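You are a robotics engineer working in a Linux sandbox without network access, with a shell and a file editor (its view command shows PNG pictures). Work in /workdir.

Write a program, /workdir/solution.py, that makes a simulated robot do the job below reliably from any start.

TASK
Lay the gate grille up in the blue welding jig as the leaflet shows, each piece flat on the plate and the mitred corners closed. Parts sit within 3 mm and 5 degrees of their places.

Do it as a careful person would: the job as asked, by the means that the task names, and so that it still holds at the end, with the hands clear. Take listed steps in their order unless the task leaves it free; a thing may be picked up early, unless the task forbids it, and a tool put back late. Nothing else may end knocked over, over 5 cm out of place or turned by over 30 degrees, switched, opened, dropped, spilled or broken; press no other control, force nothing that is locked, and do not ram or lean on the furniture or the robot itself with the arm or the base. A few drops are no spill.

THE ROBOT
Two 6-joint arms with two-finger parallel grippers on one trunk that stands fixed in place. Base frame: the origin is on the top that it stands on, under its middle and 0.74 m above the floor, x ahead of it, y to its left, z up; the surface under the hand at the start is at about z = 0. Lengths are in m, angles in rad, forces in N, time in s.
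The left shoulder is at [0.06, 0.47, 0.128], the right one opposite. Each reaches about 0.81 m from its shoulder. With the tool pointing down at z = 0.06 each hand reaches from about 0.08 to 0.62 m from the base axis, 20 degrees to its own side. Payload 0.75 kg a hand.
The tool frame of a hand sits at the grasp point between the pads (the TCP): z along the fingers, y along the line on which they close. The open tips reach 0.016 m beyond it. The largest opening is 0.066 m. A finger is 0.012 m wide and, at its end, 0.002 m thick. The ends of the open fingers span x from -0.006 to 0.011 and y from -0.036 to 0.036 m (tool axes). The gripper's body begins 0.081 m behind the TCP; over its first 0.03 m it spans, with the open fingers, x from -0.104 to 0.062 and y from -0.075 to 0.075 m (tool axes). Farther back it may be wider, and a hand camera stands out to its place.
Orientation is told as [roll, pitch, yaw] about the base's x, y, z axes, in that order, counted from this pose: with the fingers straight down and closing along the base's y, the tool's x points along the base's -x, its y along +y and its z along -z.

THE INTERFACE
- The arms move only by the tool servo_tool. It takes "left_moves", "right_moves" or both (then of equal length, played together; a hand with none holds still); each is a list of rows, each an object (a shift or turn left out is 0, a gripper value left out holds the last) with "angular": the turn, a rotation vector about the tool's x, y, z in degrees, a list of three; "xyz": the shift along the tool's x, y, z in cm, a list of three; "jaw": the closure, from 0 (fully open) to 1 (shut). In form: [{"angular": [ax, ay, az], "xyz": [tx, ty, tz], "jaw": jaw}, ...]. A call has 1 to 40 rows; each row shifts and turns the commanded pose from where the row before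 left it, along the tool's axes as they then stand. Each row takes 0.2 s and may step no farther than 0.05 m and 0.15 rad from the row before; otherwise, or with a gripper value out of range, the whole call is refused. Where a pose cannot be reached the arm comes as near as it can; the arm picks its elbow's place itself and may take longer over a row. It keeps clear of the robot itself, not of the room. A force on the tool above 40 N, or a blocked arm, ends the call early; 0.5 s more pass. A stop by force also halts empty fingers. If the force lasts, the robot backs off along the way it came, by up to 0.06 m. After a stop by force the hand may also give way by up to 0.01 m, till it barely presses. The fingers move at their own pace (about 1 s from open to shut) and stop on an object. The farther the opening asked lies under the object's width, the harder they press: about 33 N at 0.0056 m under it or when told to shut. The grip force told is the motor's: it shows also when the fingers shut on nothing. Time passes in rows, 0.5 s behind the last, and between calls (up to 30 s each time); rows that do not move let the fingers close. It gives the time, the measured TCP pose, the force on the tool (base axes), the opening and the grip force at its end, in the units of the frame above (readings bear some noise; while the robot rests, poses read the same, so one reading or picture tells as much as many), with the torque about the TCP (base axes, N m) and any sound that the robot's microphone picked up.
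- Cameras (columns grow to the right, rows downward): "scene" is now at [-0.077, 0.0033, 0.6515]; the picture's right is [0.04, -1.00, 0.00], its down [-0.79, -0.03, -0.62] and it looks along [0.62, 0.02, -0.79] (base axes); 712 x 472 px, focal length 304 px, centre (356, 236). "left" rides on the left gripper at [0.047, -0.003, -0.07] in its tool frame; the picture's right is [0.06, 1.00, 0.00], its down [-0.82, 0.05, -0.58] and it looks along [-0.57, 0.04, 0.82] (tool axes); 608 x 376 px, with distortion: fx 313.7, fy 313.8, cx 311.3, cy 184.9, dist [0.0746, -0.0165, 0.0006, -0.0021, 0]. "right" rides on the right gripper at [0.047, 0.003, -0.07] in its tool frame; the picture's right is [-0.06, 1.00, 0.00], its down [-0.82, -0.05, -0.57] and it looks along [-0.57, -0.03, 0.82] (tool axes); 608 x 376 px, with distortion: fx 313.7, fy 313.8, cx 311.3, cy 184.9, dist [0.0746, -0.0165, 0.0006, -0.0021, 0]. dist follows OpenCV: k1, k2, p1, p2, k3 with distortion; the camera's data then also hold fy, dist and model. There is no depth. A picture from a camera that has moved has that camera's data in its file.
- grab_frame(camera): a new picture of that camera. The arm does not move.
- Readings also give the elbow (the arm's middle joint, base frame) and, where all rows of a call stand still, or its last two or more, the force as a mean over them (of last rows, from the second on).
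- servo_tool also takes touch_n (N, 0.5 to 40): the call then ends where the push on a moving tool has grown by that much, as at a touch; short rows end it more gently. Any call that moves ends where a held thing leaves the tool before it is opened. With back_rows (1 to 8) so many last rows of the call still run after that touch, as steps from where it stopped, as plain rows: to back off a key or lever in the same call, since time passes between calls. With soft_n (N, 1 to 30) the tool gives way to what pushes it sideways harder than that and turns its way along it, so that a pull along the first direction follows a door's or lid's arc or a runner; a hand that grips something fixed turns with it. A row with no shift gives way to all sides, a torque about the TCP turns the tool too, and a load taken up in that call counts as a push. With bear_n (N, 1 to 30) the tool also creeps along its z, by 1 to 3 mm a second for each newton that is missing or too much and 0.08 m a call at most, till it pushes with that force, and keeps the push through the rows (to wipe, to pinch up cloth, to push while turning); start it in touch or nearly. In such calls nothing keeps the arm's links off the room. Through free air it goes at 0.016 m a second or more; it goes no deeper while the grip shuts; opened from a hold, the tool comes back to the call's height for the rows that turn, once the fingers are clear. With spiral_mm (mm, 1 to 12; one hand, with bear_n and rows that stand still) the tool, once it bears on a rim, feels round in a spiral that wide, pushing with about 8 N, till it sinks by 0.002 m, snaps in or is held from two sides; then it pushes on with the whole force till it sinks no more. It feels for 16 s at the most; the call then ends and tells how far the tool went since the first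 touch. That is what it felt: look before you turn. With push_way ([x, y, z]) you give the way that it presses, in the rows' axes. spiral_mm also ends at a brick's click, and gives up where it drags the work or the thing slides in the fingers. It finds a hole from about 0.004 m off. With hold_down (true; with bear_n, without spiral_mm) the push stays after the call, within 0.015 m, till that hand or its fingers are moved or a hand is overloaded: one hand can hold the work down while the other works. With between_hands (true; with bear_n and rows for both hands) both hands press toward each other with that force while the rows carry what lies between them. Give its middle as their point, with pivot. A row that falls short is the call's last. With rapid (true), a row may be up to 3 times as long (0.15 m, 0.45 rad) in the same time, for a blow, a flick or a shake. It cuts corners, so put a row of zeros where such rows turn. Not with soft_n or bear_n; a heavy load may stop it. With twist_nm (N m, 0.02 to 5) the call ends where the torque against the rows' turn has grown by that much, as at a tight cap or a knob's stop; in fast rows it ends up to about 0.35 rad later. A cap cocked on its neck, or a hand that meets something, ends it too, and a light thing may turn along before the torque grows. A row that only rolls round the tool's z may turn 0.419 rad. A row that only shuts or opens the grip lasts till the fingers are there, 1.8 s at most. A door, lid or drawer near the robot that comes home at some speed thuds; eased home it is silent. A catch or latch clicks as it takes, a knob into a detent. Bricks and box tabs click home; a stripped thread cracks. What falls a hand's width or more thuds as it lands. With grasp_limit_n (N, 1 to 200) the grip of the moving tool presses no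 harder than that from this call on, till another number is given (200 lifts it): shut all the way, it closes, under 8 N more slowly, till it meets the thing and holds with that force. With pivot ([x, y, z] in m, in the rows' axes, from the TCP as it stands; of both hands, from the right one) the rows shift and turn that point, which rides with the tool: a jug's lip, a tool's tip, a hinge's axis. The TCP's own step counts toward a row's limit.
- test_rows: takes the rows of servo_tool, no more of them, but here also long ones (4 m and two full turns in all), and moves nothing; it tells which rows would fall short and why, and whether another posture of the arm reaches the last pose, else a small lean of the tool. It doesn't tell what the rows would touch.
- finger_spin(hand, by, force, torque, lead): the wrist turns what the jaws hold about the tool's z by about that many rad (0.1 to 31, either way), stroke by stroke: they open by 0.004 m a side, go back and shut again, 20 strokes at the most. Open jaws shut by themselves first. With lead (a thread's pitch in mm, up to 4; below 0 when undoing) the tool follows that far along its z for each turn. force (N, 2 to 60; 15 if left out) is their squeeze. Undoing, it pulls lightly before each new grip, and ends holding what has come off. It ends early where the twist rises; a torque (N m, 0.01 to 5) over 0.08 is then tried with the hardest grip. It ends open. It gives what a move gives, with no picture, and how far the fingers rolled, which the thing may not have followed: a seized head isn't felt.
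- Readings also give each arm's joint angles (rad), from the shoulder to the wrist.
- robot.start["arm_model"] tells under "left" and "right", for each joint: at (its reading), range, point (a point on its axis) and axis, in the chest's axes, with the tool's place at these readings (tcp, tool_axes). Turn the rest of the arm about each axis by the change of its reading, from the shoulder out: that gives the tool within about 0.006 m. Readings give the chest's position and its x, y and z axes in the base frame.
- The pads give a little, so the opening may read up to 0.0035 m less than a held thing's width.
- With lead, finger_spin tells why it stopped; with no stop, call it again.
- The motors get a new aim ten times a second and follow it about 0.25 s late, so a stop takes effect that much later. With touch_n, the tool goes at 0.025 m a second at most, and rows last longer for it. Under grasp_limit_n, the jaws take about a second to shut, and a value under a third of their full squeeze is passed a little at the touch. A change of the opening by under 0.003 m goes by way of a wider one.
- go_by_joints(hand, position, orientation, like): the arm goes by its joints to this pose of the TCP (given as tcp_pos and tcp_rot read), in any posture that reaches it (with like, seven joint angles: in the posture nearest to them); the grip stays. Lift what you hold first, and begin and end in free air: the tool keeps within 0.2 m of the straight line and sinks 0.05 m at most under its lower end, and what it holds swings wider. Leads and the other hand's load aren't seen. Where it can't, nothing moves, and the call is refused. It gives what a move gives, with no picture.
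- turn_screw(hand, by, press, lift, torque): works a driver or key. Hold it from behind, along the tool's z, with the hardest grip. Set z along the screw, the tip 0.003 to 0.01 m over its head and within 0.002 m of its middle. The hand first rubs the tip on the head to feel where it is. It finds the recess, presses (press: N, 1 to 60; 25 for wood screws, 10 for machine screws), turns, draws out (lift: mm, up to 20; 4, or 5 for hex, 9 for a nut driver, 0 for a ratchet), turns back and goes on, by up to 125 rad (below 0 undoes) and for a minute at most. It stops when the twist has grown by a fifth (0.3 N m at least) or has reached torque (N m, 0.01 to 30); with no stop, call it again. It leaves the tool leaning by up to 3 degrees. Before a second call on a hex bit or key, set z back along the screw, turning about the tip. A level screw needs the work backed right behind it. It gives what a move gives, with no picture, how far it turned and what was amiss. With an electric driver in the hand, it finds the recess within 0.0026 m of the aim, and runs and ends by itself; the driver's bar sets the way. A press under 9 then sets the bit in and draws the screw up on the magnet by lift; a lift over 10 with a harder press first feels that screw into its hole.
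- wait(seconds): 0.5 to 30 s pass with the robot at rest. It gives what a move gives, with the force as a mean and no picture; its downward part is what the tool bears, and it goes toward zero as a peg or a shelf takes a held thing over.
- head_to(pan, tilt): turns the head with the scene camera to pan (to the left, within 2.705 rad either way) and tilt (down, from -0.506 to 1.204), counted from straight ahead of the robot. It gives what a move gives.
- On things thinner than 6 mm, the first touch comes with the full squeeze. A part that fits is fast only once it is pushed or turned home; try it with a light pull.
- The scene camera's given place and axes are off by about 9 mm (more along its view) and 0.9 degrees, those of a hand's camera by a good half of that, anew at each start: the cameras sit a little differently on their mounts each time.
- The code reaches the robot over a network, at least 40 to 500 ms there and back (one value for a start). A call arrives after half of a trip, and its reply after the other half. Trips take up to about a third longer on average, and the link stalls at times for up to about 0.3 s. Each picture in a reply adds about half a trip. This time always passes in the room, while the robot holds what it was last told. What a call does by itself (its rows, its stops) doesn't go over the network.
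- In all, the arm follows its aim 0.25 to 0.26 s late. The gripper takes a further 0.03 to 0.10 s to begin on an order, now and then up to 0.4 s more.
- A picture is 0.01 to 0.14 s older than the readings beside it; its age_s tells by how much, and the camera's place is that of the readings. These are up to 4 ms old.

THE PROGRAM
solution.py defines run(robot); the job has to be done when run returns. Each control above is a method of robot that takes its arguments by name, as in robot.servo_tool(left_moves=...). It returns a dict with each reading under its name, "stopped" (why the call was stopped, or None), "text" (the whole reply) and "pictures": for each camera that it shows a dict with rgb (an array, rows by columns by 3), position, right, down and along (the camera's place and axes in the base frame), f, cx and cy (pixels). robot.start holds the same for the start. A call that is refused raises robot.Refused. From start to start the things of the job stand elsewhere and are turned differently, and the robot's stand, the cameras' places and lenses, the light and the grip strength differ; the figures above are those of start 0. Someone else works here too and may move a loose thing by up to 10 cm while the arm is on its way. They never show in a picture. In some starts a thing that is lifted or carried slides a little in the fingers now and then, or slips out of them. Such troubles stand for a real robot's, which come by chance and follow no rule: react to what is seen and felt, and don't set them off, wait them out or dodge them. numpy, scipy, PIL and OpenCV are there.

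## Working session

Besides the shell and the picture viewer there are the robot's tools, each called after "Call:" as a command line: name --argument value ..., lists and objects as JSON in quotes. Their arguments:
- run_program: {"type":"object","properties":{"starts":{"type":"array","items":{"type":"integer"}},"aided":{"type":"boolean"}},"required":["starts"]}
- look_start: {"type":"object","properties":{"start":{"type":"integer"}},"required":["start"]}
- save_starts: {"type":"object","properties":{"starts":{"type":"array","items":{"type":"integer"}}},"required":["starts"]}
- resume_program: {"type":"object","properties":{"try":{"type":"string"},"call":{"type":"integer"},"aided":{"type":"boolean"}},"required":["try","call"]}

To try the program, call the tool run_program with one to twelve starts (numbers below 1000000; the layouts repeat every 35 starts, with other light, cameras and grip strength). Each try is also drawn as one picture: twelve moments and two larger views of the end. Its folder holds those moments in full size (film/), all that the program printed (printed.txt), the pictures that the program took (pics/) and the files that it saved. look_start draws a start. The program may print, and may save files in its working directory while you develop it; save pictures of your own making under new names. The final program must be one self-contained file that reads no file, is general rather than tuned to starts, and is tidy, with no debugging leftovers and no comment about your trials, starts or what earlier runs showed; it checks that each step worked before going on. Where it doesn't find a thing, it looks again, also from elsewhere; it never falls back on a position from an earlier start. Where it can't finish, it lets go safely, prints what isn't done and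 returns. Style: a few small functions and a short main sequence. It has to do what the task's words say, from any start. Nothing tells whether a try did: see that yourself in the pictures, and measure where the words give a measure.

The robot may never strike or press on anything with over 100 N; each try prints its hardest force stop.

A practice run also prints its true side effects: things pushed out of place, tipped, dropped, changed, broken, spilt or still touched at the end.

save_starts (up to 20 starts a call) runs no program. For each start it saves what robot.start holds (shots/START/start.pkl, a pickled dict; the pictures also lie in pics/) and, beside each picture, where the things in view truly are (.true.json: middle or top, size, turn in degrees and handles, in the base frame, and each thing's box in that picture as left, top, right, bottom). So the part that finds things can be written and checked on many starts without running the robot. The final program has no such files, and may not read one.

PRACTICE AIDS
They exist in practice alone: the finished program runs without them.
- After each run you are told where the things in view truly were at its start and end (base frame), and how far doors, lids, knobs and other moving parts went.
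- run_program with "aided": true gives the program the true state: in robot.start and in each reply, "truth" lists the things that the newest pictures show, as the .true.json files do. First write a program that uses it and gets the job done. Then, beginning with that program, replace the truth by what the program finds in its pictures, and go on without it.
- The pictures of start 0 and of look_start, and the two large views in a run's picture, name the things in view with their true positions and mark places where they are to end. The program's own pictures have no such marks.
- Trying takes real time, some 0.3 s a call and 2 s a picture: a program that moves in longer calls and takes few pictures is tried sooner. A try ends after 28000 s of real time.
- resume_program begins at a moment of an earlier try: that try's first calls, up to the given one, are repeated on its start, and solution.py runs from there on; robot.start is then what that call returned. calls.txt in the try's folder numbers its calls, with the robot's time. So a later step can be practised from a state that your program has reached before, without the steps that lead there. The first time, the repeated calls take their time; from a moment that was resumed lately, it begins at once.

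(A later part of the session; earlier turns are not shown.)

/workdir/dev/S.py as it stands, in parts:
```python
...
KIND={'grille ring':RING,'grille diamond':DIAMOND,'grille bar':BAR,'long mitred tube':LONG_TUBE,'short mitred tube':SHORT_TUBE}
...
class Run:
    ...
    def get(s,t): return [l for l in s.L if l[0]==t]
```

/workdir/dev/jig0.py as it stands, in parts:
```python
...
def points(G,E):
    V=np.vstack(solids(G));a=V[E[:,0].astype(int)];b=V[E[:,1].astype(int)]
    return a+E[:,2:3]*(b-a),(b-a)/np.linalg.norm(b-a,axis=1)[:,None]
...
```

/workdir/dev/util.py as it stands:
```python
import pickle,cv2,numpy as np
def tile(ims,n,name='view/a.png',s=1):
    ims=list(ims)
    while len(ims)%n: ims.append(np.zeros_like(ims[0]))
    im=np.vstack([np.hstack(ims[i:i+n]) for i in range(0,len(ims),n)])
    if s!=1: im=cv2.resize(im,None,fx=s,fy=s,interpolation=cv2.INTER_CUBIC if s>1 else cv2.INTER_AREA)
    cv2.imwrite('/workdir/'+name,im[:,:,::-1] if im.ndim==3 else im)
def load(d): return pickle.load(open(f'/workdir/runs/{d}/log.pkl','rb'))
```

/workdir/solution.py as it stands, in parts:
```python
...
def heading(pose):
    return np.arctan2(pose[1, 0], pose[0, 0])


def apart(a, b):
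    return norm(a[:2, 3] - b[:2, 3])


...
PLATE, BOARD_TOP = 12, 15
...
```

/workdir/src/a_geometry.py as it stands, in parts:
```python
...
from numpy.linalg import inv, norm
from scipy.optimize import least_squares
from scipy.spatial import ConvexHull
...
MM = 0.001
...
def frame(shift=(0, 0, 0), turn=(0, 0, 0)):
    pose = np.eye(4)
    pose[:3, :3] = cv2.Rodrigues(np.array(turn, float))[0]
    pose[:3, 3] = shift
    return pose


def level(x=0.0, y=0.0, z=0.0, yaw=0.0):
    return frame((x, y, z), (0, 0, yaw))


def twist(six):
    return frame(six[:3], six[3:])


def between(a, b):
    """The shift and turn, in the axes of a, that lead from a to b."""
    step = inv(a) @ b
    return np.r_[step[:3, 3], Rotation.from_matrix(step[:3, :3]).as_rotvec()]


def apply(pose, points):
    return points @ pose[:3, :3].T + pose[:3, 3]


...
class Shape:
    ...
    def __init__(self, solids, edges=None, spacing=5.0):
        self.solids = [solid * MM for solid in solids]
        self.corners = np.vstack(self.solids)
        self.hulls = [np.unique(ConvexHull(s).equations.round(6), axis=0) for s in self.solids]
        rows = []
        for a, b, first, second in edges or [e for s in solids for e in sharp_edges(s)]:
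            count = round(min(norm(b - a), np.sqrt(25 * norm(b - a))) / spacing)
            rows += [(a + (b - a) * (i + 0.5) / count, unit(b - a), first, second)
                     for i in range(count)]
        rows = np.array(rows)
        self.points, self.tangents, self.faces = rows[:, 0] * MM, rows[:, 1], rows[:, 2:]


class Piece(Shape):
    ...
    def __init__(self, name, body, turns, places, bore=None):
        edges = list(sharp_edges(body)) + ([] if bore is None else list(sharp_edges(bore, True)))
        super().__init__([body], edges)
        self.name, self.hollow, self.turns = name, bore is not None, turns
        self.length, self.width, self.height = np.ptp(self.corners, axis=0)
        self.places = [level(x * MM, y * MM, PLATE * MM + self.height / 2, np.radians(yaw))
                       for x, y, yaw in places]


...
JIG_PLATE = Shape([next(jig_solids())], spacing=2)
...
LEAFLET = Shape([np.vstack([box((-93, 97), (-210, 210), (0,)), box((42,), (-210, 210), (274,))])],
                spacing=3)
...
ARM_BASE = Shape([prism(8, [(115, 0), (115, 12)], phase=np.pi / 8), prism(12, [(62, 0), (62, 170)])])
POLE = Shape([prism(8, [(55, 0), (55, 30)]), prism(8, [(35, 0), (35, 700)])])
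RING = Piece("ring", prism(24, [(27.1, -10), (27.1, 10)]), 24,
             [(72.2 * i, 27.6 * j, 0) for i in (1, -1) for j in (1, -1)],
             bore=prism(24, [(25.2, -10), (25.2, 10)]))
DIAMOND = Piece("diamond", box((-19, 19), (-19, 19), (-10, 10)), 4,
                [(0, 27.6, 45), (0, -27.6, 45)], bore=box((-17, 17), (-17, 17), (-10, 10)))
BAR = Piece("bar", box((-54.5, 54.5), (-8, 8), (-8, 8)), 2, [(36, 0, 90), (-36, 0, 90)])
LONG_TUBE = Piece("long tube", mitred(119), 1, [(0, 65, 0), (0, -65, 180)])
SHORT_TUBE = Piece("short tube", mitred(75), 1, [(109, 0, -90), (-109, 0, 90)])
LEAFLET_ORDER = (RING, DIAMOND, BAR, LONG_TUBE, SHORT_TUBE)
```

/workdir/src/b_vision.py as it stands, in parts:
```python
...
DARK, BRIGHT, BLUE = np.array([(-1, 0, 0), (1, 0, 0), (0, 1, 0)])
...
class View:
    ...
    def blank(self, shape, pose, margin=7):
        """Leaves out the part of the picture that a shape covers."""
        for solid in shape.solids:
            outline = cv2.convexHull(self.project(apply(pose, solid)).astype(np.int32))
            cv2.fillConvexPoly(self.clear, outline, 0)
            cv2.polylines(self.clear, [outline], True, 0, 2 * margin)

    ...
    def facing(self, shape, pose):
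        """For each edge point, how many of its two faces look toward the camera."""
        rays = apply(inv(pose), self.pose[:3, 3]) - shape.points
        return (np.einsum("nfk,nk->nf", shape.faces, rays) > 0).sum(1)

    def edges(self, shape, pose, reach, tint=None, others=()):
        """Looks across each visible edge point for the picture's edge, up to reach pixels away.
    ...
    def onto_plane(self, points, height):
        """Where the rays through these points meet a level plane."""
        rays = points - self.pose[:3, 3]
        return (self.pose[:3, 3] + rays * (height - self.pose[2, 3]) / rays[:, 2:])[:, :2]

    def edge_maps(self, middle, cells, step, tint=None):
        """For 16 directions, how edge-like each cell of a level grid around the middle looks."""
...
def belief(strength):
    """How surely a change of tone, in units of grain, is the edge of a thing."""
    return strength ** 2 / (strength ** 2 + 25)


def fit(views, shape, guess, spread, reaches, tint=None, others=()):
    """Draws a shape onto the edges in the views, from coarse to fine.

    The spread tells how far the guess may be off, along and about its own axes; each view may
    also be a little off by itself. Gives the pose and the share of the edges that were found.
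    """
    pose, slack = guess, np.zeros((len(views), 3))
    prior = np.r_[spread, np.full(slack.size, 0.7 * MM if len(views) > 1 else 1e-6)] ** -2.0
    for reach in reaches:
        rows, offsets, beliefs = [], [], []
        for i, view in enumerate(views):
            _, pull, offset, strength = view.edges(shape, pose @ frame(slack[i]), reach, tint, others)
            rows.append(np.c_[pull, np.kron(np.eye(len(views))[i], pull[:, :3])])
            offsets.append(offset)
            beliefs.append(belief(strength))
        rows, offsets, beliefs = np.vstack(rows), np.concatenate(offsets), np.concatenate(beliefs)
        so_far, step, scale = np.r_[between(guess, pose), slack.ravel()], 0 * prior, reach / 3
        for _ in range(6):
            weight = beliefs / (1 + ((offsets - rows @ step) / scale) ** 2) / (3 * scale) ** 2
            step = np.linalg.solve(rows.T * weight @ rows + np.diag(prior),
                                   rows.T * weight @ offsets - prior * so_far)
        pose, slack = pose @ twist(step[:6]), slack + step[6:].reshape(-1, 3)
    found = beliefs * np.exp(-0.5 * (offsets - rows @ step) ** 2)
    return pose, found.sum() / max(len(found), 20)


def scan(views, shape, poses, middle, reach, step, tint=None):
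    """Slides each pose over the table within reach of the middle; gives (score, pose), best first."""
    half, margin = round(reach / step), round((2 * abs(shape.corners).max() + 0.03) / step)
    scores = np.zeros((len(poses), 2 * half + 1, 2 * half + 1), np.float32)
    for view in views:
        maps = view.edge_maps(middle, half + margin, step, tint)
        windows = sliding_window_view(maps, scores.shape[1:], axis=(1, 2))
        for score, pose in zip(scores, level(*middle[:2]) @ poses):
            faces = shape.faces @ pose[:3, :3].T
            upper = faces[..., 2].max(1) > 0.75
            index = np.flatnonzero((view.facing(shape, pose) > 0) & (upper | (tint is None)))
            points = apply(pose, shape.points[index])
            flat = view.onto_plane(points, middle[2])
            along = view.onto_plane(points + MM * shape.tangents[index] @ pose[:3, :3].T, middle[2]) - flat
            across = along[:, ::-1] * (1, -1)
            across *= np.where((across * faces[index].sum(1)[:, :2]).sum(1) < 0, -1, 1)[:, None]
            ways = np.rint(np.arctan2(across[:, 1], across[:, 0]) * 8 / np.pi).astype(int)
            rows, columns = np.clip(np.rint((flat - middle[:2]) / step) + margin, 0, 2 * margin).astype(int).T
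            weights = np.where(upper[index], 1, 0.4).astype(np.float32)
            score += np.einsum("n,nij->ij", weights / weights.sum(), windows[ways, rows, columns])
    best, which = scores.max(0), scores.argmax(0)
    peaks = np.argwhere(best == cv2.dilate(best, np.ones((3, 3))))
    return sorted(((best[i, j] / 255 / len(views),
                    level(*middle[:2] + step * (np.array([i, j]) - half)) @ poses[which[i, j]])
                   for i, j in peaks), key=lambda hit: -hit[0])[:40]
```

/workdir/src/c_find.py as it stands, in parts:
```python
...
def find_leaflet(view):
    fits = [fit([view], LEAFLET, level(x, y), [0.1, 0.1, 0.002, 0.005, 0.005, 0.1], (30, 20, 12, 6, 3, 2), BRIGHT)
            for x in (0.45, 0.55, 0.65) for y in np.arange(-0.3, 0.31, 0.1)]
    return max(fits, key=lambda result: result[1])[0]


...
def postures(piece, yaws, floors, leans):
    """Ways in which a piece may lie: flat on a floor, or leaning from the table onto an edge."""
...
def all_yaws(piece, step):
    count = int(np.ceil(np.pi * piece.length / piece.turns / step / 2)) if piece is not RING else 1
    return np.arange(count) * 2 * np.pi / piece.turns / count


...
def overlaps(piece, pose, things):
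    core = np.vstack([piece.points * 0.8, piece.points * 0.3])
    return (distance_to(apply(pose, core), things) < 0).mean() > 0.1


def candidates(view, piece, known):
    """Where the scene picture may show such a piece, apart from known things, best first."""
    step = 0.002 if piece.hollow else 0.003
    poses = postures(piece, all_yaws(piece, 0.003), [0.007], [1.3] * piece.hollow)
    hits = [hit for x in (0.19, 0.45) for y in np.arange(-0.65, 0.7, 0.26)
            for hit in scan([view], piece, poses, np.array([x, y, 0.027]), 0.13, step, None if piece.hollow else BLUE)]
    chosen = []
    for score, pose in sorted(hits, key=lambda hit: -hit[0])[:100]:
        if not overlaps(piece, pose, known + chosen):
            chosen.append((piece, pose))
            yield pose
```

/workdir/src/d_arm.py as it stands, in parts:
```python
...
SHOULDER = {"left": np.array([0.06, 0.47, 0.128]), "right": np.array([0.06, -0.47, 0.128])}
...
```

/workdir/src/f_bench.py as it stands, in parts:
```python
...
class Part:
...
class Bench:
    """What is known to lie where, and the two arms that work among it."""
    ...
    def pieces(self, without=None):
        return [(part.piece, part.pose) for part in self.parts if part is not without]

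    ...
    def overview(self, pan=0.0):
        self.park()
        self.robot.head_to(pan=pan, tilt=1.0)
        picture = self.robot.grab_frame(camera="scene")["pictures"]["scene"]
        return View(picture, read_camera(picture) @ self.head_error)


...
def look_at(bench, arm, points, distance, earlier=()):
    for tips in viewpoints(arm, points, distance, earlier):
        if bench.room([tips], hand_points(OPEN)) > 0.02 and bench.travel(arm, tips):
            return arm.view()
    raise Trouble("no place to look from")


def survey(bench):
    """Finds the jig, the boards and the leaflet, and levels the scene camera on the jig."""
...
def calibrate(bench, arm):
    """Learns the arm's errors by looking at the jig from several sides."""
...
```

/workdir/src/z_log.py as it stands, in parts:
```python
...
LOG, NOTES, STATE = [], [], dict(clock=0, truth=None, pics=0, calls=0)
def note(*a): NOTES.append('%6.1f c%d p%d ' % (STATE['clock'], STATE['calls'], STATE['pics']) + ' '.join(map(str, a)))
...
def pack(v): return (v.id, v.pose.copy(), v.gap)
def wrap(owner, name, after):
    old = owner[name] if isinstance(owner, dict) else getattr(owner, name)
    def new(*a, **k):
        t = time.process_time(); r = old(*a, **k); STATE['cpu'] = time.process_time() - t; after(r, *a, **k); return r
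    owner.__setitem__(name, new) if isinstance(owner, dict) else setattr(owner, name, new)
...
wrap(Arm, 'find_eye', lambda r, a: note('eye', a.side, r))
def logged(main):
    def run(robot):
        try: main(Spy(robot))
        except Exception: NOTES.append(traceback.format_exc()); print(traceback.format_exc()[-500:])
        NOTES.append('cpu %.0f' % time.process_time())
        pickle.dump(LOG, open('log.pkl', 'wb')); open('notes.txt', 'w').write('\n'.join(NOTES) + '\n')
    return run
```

View /workdir/view/a.png

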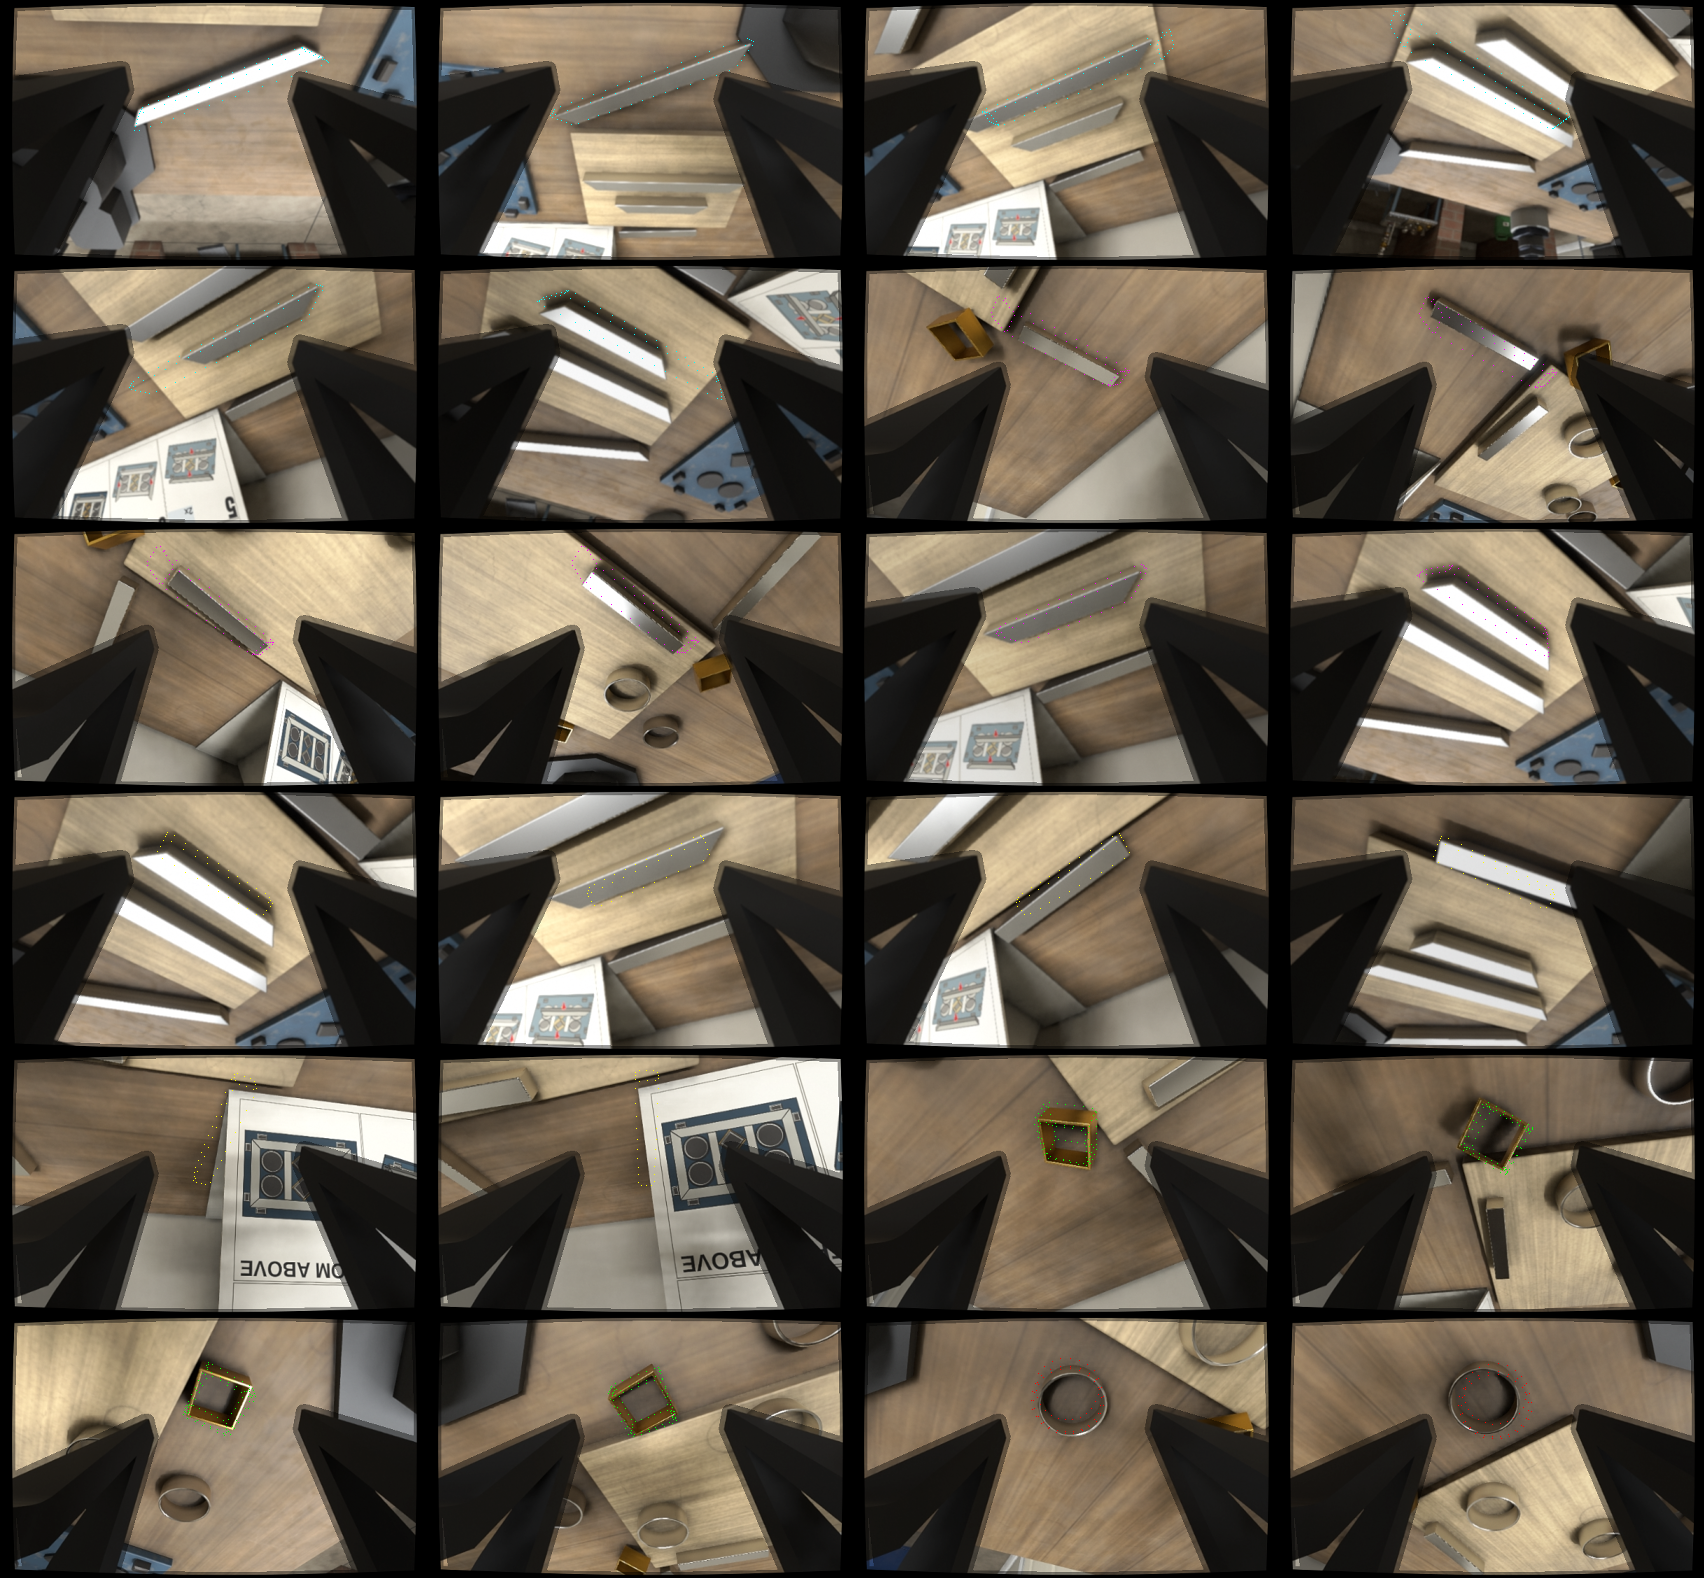

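```bash
cd /workdir/dev; cat > t4.py <<'E'
from S import *
R=Run('010_start79');F=R.get('follow')
for h in SHOULDER:
    G=[l for l in F if l[1]==h];sag=np.array([l[5] for l in G])[:-1]*1000;lead=np.array([l[6] for l in G])[1:];E=np.array([l[7] for l in G])[1:]*1000+sag
    for j in range(6): c=np.polyfit(lead[:,j],E[:,j],1);print(h,j,c,(E[:,j]-np.polyval(c,lead[:,j])).std().round(1))
E
python3 t4.py
```

```text
left 0 [-0.3  1.9] 2.2
left 1 [ -0.6 -13.3] 4.8
left 2 [-0.9 -8.5] 4.5
left 3 [-3.2 -1.2] 2.1
left 4 [-1.9  2.5] 3.3
left 5 [-1.1  2.4] 3.4
right 0 [-0.5  1. ] 4.1
right 1 [ -0.2 -13.8] 4.1
right 2 [-0.2 -8.2] 3.5
right 3 [-2.8  1.5] 2.5
right 4 [-2.3  2.2] 3.4
right 5 [-1.  -0.8] 5.0
```

```bash
cd /workdir/src; python3 - <<'E'
s=open('a_geometry.py').read()
s=s.replace("rows[:, 0] * MM, rows[:, 1], rows[:, 2:]\n","rows[:, 0] * MM, rows[:, 1], rows[:, 2:]\n        self.zones = np.zeros(len(rows), int)\n")
s=s.replace("        self.length, self.width, self.height","        self.zones = 1 + np.sign(self.points[:, 0]).astype(int) * (abs(self.tangents[:, 0]) < 0.8)\n        self.length, self.width, self.height")
open('a_geometry.py','w').write(s)
s=open('b_vision.py').read()
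a=s.index("    for reach in reaches:");b=s.index("def scan(")
s=s[:a]+'''    for reach in reaches:
        seen = [view.edges(shape, pose @ frame(shift), reach, tint, others)
                for view, shift in zip(views, slack)]
        index, pulls, offsets, strengths = map(np.concatenate, zip(*seen))
        rows = np.c_[pulls, block_diag(*[pull[:, :3] for _, pull, _, _ in seen])]
        worth = edge_worth(shape, pose)[index]
        so_far, step, scale = np.r_[between(guess, pose), slack.ravel()], 0 * prior, reach / 3
        for _ in range(6):
            weight = worth * belief(strengths) / (1 + ((offsets - rows @ step) / scale) ** 2) / reach ** 2
            step = np.linalg.solve(rows.T * weight @ rows + np.diag(prior),
                                   rows.T * weight @ offsets - prior * so_far)
        pose, slack = pose @ twist(step[:6]), slack + step[6:].reshape(-1, 3)
    found = worth * belief(strengths) * np.exp(-0.5 * (offsets - rows @ step) ** 2)
    shares = [(found[inside].sum() + 0.2) / (worth[inside].sum() + 1)
              for inside in shape.zones[index] == np.unique(shape.zones)[:, None]]
    return pose, np.exp(np.log(shares).mean())


'''+s[b:]
s=s.replace('''def fit(''','''def edge_worth(shape, pose):
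    """A piece's sides mirror the table, so the edges of its top count most."""
    upper = (shape.faces @ pose[2, :3]).max(1) > 0.75
    return np.where(upper | (not isinstance(shape, Piece)), 1, 0.25).astype(np.float32)


def fit(''')
s=s.replace("Gives the pose and the share of the edges that were found.","Gives the pose and the share of the edges that were found,\n    which is low if any zone of the shape, such as one end of a piece, is missing.")
s=s.replace("weights = np.where(upper[index], 1, 0.4).astype(np.float32)","weights = edge_worth(shape, pose)[index]")
open('b_vision.py','w').write(s)
s=open('a_geometry.py').read().replace("from scipy.optimize","from scipy.linalg import block_diag\nfrom scipy.optimize");open('a_geometry.py','w').write(s)
s=open('c_find.py').read()
s=s[:s.index("def candidates(")]+'''def candidates(view, pieces, known):
    """Where the scene picture may show such pieces, apart from known things, best first."""
    rated = []
    for piece in pieces:
        step, tint = (0.002, None) if piece.hollow else (0.003, BLUE)
        poses = postures(piece, all_yaws(piece, 0.003), [0.007], [1.3] * piece.hollow)
        hits = [hit for x in (0.19, 0.45) for y in np.arange(-0.65, 0.7, 0.26)
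                for hit in scan([view], piece, poses, np.array([x, y, 0.027]), 0.13, step, tint)]
        for _, pose in sorted(hits, key=lambda hit: -hit[0])[:50]:
            pose, found = fit([view], piece, pose, [0.004] * 3 + [0.1] * 3, (2, 1.5, 1))
            rated.append((found, piece, pose))
    chosen = []
    for found, piece, pose in sorted(rated, key=lambda hit: -hit[0]):
        if not overlaps(piece, pose, known + chosen):
            chosen.append((piece, pose))
            piece.last = found
            yield piece, pose
'''
open('c_find.py','w').write(s)
E
cd ../dev; cat > t5.py <<'E'
from t3 import *
for s,v,tr,J,B in D:
    t0=time.time();LF=find_leaflet(v)
    for sh,T in [(JIG_PLATE,J),(LEAFLET,LF),(POLE,level())]+[(ARM_BASE,level(*p[:2])) for p in SHOULDER.values()]: v.blank(sh,T,2)
    out=[];P=[t for t in tr if t['name'] in KIND];got=set()
    for k,T in itertools.islice(candidates(v,LEAFLET_ORDER,[]),16):
        i=int(np.argmin([norm(T[:2,3]-t['centre'][:2]) for t in P]));d=norm(T[:2,3]-P[i]['centre'][:2]);kk=KIND[P[i]['name']]
        out.append('%s%d%s'%(k.name[0],k.last*100,'' if d<.02 and kk is k else '('+kk.name[0]+')' if d<kk.length/2 else 'X'))
        if d<kk.length/2: got.add(i)
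    print(s,'%.0fs'%(time.time()-t0),(LF[:2,3]*1000).round(),*out,'MISS',[P[i]['name'] for i in range(len(P)) if i not in got])
E
time python3 t5.py
```

```text
36 7s [550. 109.] d78 d73 r71 r71 b65 b65 l62 l58 r56 d49(b) d49X r47(s) r47X l47(s) r43X r42(s) MISS ['grille ring']
44 7s [551.  10.] d79 d74 r73 l71 b71 s71 s68 r67 b66 d65(s) l64 d64X r63 r59 d58(s) d56X MISS []
45 6s [550. -39.] d77 d76 r76 l75 b69 r69 r62(b) d62(b) r60 d56X r53(s) d53X d53X r52(l) d47X l45 MISS ['grille ring', 'short mitred tube']
49 7s [500. 108.] d78 r70 r64 b64 s63 r62(d) l61 r60 l60 s57 d54X d44(l) d44(l) d41(s) d40(l) r36(l) MISS ['grille ring', 'grille bar']
50 7s [550. 208.] d81 d77 s71 d68X b67 b66 l64 d62(s) d52X b49(s) s49(l) d46X d44X d41X s37X d37(b) MISS ['grille ring', 'grille ring', 'grille ring', 'grille ring']
52 7s [550.   8.] d78 r68 d66X l64 b59 b59 s59 r58 s58 r58 r57 l53 d46 d42(l) s41X d40X MISS []
55 6s [550. -36.] d81 r75 r75 b74 l74 r74 d74 d74 r73 b72 s70 d67(b) d64X r59(s) d56X d55X MISS ['long mitred tube']
57 7s [551.   8.] r81 d80 d79 r77 r77 s77 s76 r75 b74 b72 d69(s) l65 d63X d62X d61(b) r56(l) MISS ['long mitred tube']
61 7s [551.   9.] d76 l73 b72 s72 l71 d71 r69 r66 s66 r62 d61(b) r49X r45(b) d43X r41X r34X MISS ['grille ring']
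63 8s [551. 108.] d79 r70(d) r67 l60 r60 l57 s55 r47 d40(l) l39(s) r38(s) d35X d35(b) d33X d32(l) r32(b) MISS ['grille ring', 'grille bar']
69 8s [550.  11.] d77 d73 r70 r69 d69X r68 s67 l66 l62 s61 d50X r48(b) d48 b43X b40 b40 MISS ['grille ring']
real	1m23.730s
user	1m22.176s
sys	0m1.576s
```

```bash
cd /workdir/src; python3 - <<'E'
s=open('b_vision.py').read()
s=s[:s.index("def scan(")]+'''def template(view, shape, pose, height, tint):
    """A shape's visible edge points as the view casts them on a level plane, and their directions."""
    worth = edge_worth(shape, pose)
    faces = shape.faces @ pose[:3, :3].T
    index = np.flatnonzero((view.facing(shape, pose) > 0) & ((faces[..., 2].max(1) > 0.75) | (tint is None)))
    points = apply(pose, shape.points[index])
    flat = view.onto_plane(points, height)
    along = view.onto_plane(points + MM * shape.tangents[index] @ pose[:3, :3].T, height) - flat
    across = along[:, ::-1] * (1, -1)
    across *= np.where((across * faces[index].sum(1)[:, :2]).sum(1) < 0, -1, 1)[:, None]
    ways = np.rint(np.arctan2(across[:, 1], across[:, 0]) * 8 / np.pi).astype(int)
    weights = worth[index] * (shape.zones[index] == np.arange(shape.zones.max() + 1)[:, None])
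    return flat, ways, weights / (weights.sum(1, keepdims=True) + 1e-6)


def scan(views, shape, poses, middle, reach, step, tint=None):
    """Slides each pose over the table within reach of the middle; gives (score, pose), best first."""
    half, margin = round(reach / step), round((1.5 * abs(shape.corners).max() + 0.03) / step)
    windows = [sliding_window_view(view.edge_maps(middle, half + margin, step, tint),
                                   (2 * half + 1,) * 2, axis=(1, 2)) for view in views]
    scores = []
    for pose in level(*middle[:2]) @ poses:
        shares = 0
        for view, window in zip(views, windows):
            flat, ways, weights = template(view, shape, pose, middle[2], tint)
            rows, columns = np.clip(np.rint((flat - middle[:2]) / step) + margin, 0, 2 * margin).astype(int).T
            shares = shares + np.tensordot(weights, window[ways, rows, columns], 1) / (255 * len(views))
        scores.append(np.prod(shares + 0.05, axis=0))
    best, which = np.max(scores, axis=0) ** (1 / len(shares)), np.argmax(scores, axis=0)
    peaks = np.argwhere(best == cv2.dilate(best, np.ones((3, 3))))
    return [(best[i, j], level(*middle[:2] + step * (np.array([i, j]) - half)) @ poses[which[i, j]])
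            for i, j in peaks[np.argsort(-best[tuple(peaks.T)])[:40]]]
'''
open('b_vision.py','w').write(s)
s=open('c_find.py').read()
s=s.replace('''        for _, pose in sorted(hits, key=lambda hit: -hit[0])[:50]:
            pose, found = fit([view], piece, pose, [0.004] * 3 + [0.1] * 3, (2, 1.5, 1))
            rated.append((found, piece, pose))
''','''        rated += [(score, piece, pose) for score, pose in hits]
''').replace("[1.3] * piece.hollow","[1.3] * (piece.turns > 1)")
open('c_find.py','w').write(s)
E
cd ../dev; cat > t5.py <<'E'
from t3 import *
for s,v,tr,J,B in D:
    t0=time.time();LF=find_leaflet(v)
    for sh,T in [(JIG_PLATE,J),(LEAFLET,LF),(POLE,level())]+[(ARM_BASE,level(*p[:2])) for p in SHOULDER.values()]: v.blank(sh,T,2)
    out=[];P=[t for t in tr if t['name'] in KIND];got=set();known=[]
    for grp in ((LONG_TUBE,SHORT_TUBE,BAR),(DIAMOND,),(RING,)):
      for k,T in itertools.islice(candidates(v,grp,known),12):
        i=int(np.argmin([norm(T[:2,3]-t['centre'][:2]) for t in P]));d=norm(T[:2,3]-P[i]['centre'][:2]);kk=KIND[P[i]['name']]
        out.append('%s%d%s'%(k.name[0],k.last*100,'' if d<.02 and kk is k else '('+kk.name[0]+')' if d<kk.length/2 else 'X'))
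        if d<kk.length/2 and kk in grp: got.add(i);known.append((kk,level(*P[i]['centre'],np.radians(P[i]['yaw']))));v.blank(*known[-1],1)
        if all(i in got for i in range(len(P)) if KIND[P[i]['name']] in grp): break
    print(s,'%.0fs'%(time.time()-t0),*out,'MISS',[P[i]['name'] for i in range(len(P)) if i not in got])
E
time OMP_NUM_THREADS=1 python3 t5.py
```

```text
36 8s b61 l53 l47 s43X s42(b) s41 s39 d79 d71 r48 r47 r46 r34X r30X r29X r27X r27X r27X r26X r26X r26X MISS ['grille ring']
44 7s s75 l75 s69 b67 l63 b57 d81 d75 r72 r58 r57 r51 MISS []
45 7s l75 b70 s55(b) s47X l47 s43 s42 d75 d74 r70 r55 r54 r34X r34X r32X r30X r29(l) r29X r28X r27X r27X MISS ['grille ring']
49 9s l65 l59 s55 b47 s45 s45X b44(b) s37X b36X l36X b36X b35X d81 d45(r) d44 r59 r54 r50 r29X r27X r27(l) r27X r27(b) r27(l) r27X r26X r26X MISS ['grille ring', 'grille bar']
50 8s l68 s66 b64 s60(b) l54X s51 s48(l) d80 d80 r31X r30X r30X r30X r29X r29X r29X r27X r27X r27(l) r27X r27X MISS ['grille ring', 'grille ring', 'grille ring', 'grille ring']
52 9s b60 s59 l57 b51 l49 s43 d72 d38X d37(l) d37X d36(r) d34 r59 r50 r48 r42 MISS []
55 9s b83 l75 s63 b57X b56 l52(l) s48X b48X b48X s46 d83 d83 r69 r68 r59 r55 MISS []
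57 8s b84 s76 s72 s71(b) l69 s66X l52(r) b49X b47(r) l46X s46X s46X d82 d80 r93 r72 r64 r62 MISS ['long mitred tube']
61 7s b79 l77 l67 b61X s58 s57 b56 d78 d73 r57 r54 r44 r36X r30X r30X r29X r29X r28X r28X r28(b) r28X MISS ['grille ring']
63 8s l58 l53 s52 b41 s39 b38X b38X l37X b36X b36X l36X l35(b) d73 d43 r60 r36 r36 r27X r26X r25(b) r25(b) r25(s) r25X r24X r24(s) r24X MISS ['grille ring']
69 8s l66 l61 s57 s57 b56 b49 d77 d72 r66 r61 r52 r32X r30X r30X r28X r28X r28X r27X r27X r27X MISS ['grille ring']
real	1m36.139s
user	1m34.947s
sys	0m0.600s
```

```bash
cd /workdir/dev; sed -i 's/,(POLE,level())\]+/]+/' t5.py; time OMP_NUM_THREADS=1 python3 t5.py
```

```text
36 9s b61 l53 l47 l43X s43X s42(b) s41 l41X s39 d79 d71 r51 r47 r47 r46 MISS []
44 10s s75 l75 s69 b67 l63 b57 d81 d75 r72 r58 r57 r51 MISS []
45 10s l75 b70 s63 l56 s55(b) s47X l47(s) d75 d74 r70 r56 r55 r54 MISS []
49 10s l65 b64 l59 s55 s47X b47 s45 d81 d61 r59 r54 r52 r50 MISS []
50 10s l68 s66 b64 s60(b) l54X s51 s48(l) d80 d80 r61 r55 r54 r53 MISS []
52 9s b60 s59 l57 b51 l49 s47 d72 d70 r59 r50 r48 r42 MISS []
55 10s b83 l75 s68 l67 s63 b57X b56 d83 d83 r69 r68 r59 r55 MISS []
57 9s b84 l81 s76 s72 s71(b) l69 d82 d80 r93 r72 r64 r62 MISS []
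61 8s b79 l77 l67 b61X s58 s57 b56 d78 d73 r62 r62 r57 r54 MISS []
63 9s l58 l53 s52 b51 s46X b41 b40X s40X s39X s39 d73 d69 r60 r59 r42 r36 MISS []
69 9s l66 l61 s57 s57 b56 s50X b49 d77 d72 r66 r61 r52 r44 MISS []
real	1m57.697s
user	1m57.142s
sys	0m0.342s
```

```bash
cd /workdir/src; python3 - <<'E'
s=open('b_vision.py').read()
s=s[:s.index("        scores.append(np.prod")]+'''        scores.append(np.prod(shares + 0.05, axis=0))
    scores = np.array(scores)
    peaks = np.argwhere((scores == cv2.dilate(scores.max(0), np.ones((5, 5))))
                        | (scores == scores.max((1, 2), keepdims=True)))
    return [(scores[k, i, j] ** (1 / len(shares)), level(*middle[:2] + step * (np.array([i, j]) - half)) @ poses[k])
            for k, i, j in peaks[np.argsort(-scores[tuple(peaks.T)])[:100]]]
'''
open('b_vision.py','w').write(s)
s=open('c_find.py').read()
s=s.replace("for found, piece, pose in sorted(rated, key=lambda hit: -hit[0]):\n        if not","for score, piece, pose in sorted(rated, key=lambda hit: -hit[0]):\n        if score > 0.27 and not").replace("piece.last = found","piece.last = score")
s+='''

def locate(views, piece, guess, reach, floors, others=()):
    """The best fit of a piece near a guess, however it leans; gives (share found, pose)."""
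    yaws = all_yaws(piece, 0.0012)
    yaws = yaws[piece.hollow | (abs(np.sin(yaws - heading(guess))) < 0.025 / piece.length)]
    poses = postures(piece, yaws, floors, (1.1, 1.5, 1.9))
    hits = scan(views, piece, poses, np.r_[guess[:2, 3], 0.028], reach, 0.0015)
    fits = [fit(views, piece, pose, [0.004] * 3 + [0.15] * 3, (6, 4, 3, 2, 2), others=others)
            for _, pose in hits[:8]]
    return max(fits, key=lambda result: result[1])
'''
open('c_find.py','w').write(s)
s=open('f_bench.py').read()
s+='''

def missing(bench, pieces):
    return [piece for piece in pieces
            if sum(part.piece is piece for part in bench.parts) < len(piece.places)]


def inspect(bench, pieces, piece, guess):
    """Looks from two sides at what may be one of these pieces, and notes it if it is."""
    arm, views = min(bench.arms, key=lambda arm: apart(frame(SHOULDER[arm.side]), guess)), []
    for _ in range(2):
        views.append(look_at(bench, arm, apply(guess, piece.points), 0.14 + 0.5 * piece.length, views))
    return identify(bench, views, pieces, guess)


def identify(bench, views, pieces, guess):
    fits = [(kind, *locate(views, kind, guess, 0.02 if kind.hollow else 0.05, (0, BOARD_TOP * MM), bench.pieces()))
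            for kind in pieces]
    piece, pose, found = max(fits, key=lambda result: result[2])
    if found > 0.4 and not overlaps(piece, pose, bench.pieces()):
        bench.parts.append(Part(piece, pose))
    return fits


def take_stock(bench):
    """Finds the pieces whose whereabouts are not known."""
    view = bench.overview()
    for shape, pose in [bench.furniture[1], (JIG_PLATE, bench.jig)] + bench.furniture[3:]:
        view.blank(shape, pose, 2)
    for group in ((LONG_TUBE, SHORT_TUBE, BAR), (DIAMOND,), (RING,)):
        for piece, pose in bench.pieces():
            view.blank(piece, pose, 1)
        for piece, guess in itertools.islice(candidates(view, missing(bench, group), bench.furniture + bench.pieces()), 12):
            if not overlaps(piece, guess, bench.pieces()):
                inspect(bench, missing(bench, group), piece, guess)
            if not missing(bench, group):
                break
'''
open('f_bench.py','w').write(s)
s=open('z_log.py').read()
s=s.replace("def logged(","""def show(T): return '%s y%.1f t%.1f' % (T[:3, 3] * 1000, np.degrees(heading(T)), np.degrees(np.arccos(np.clip(T[2, 2], -1, 1))))
def _ident(r, bench, views, pieces, guess):
    LOG.append(('inspect', [k.name for k in pieces], guess, [pack(v) for v in views], [(k.name, T, f) for k, T, f in r]))
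    note('inspect', *['%s %.2f' % (k.name, f) for k, T, f in r], show(max(r, key=lambda a: a[2])[1]), 'cpu%.1f' % STATE['cpu'])
wrap(globals(), 'identify', _ident)
wrap(globals(), 'survey', lambda r, bench: (STATE.update(bench=bench), LOG.append(('bench', bench.jig, bench.boards, bench.furniture[1][1], bench.head_error))))
def logged(""")
open('z_log.py','w').write(s)
E
cat > z_gather.py <<'E'
def main(robot):
    bench = Bench(robot)
    survey(bench)
    for arm in bench.arms: calibrate(bench, arm)
    take_stock(bench)
    print(STATE['clock'], len(bench.parts), len([n for n in NOTES if '!!' in n]))
run = logged(main)
E
cat [a-y]_*.py z_log.py z_gather.py > ../solution.py; cd ..; python3 -c "import solution"
```

```text
(no output)
```

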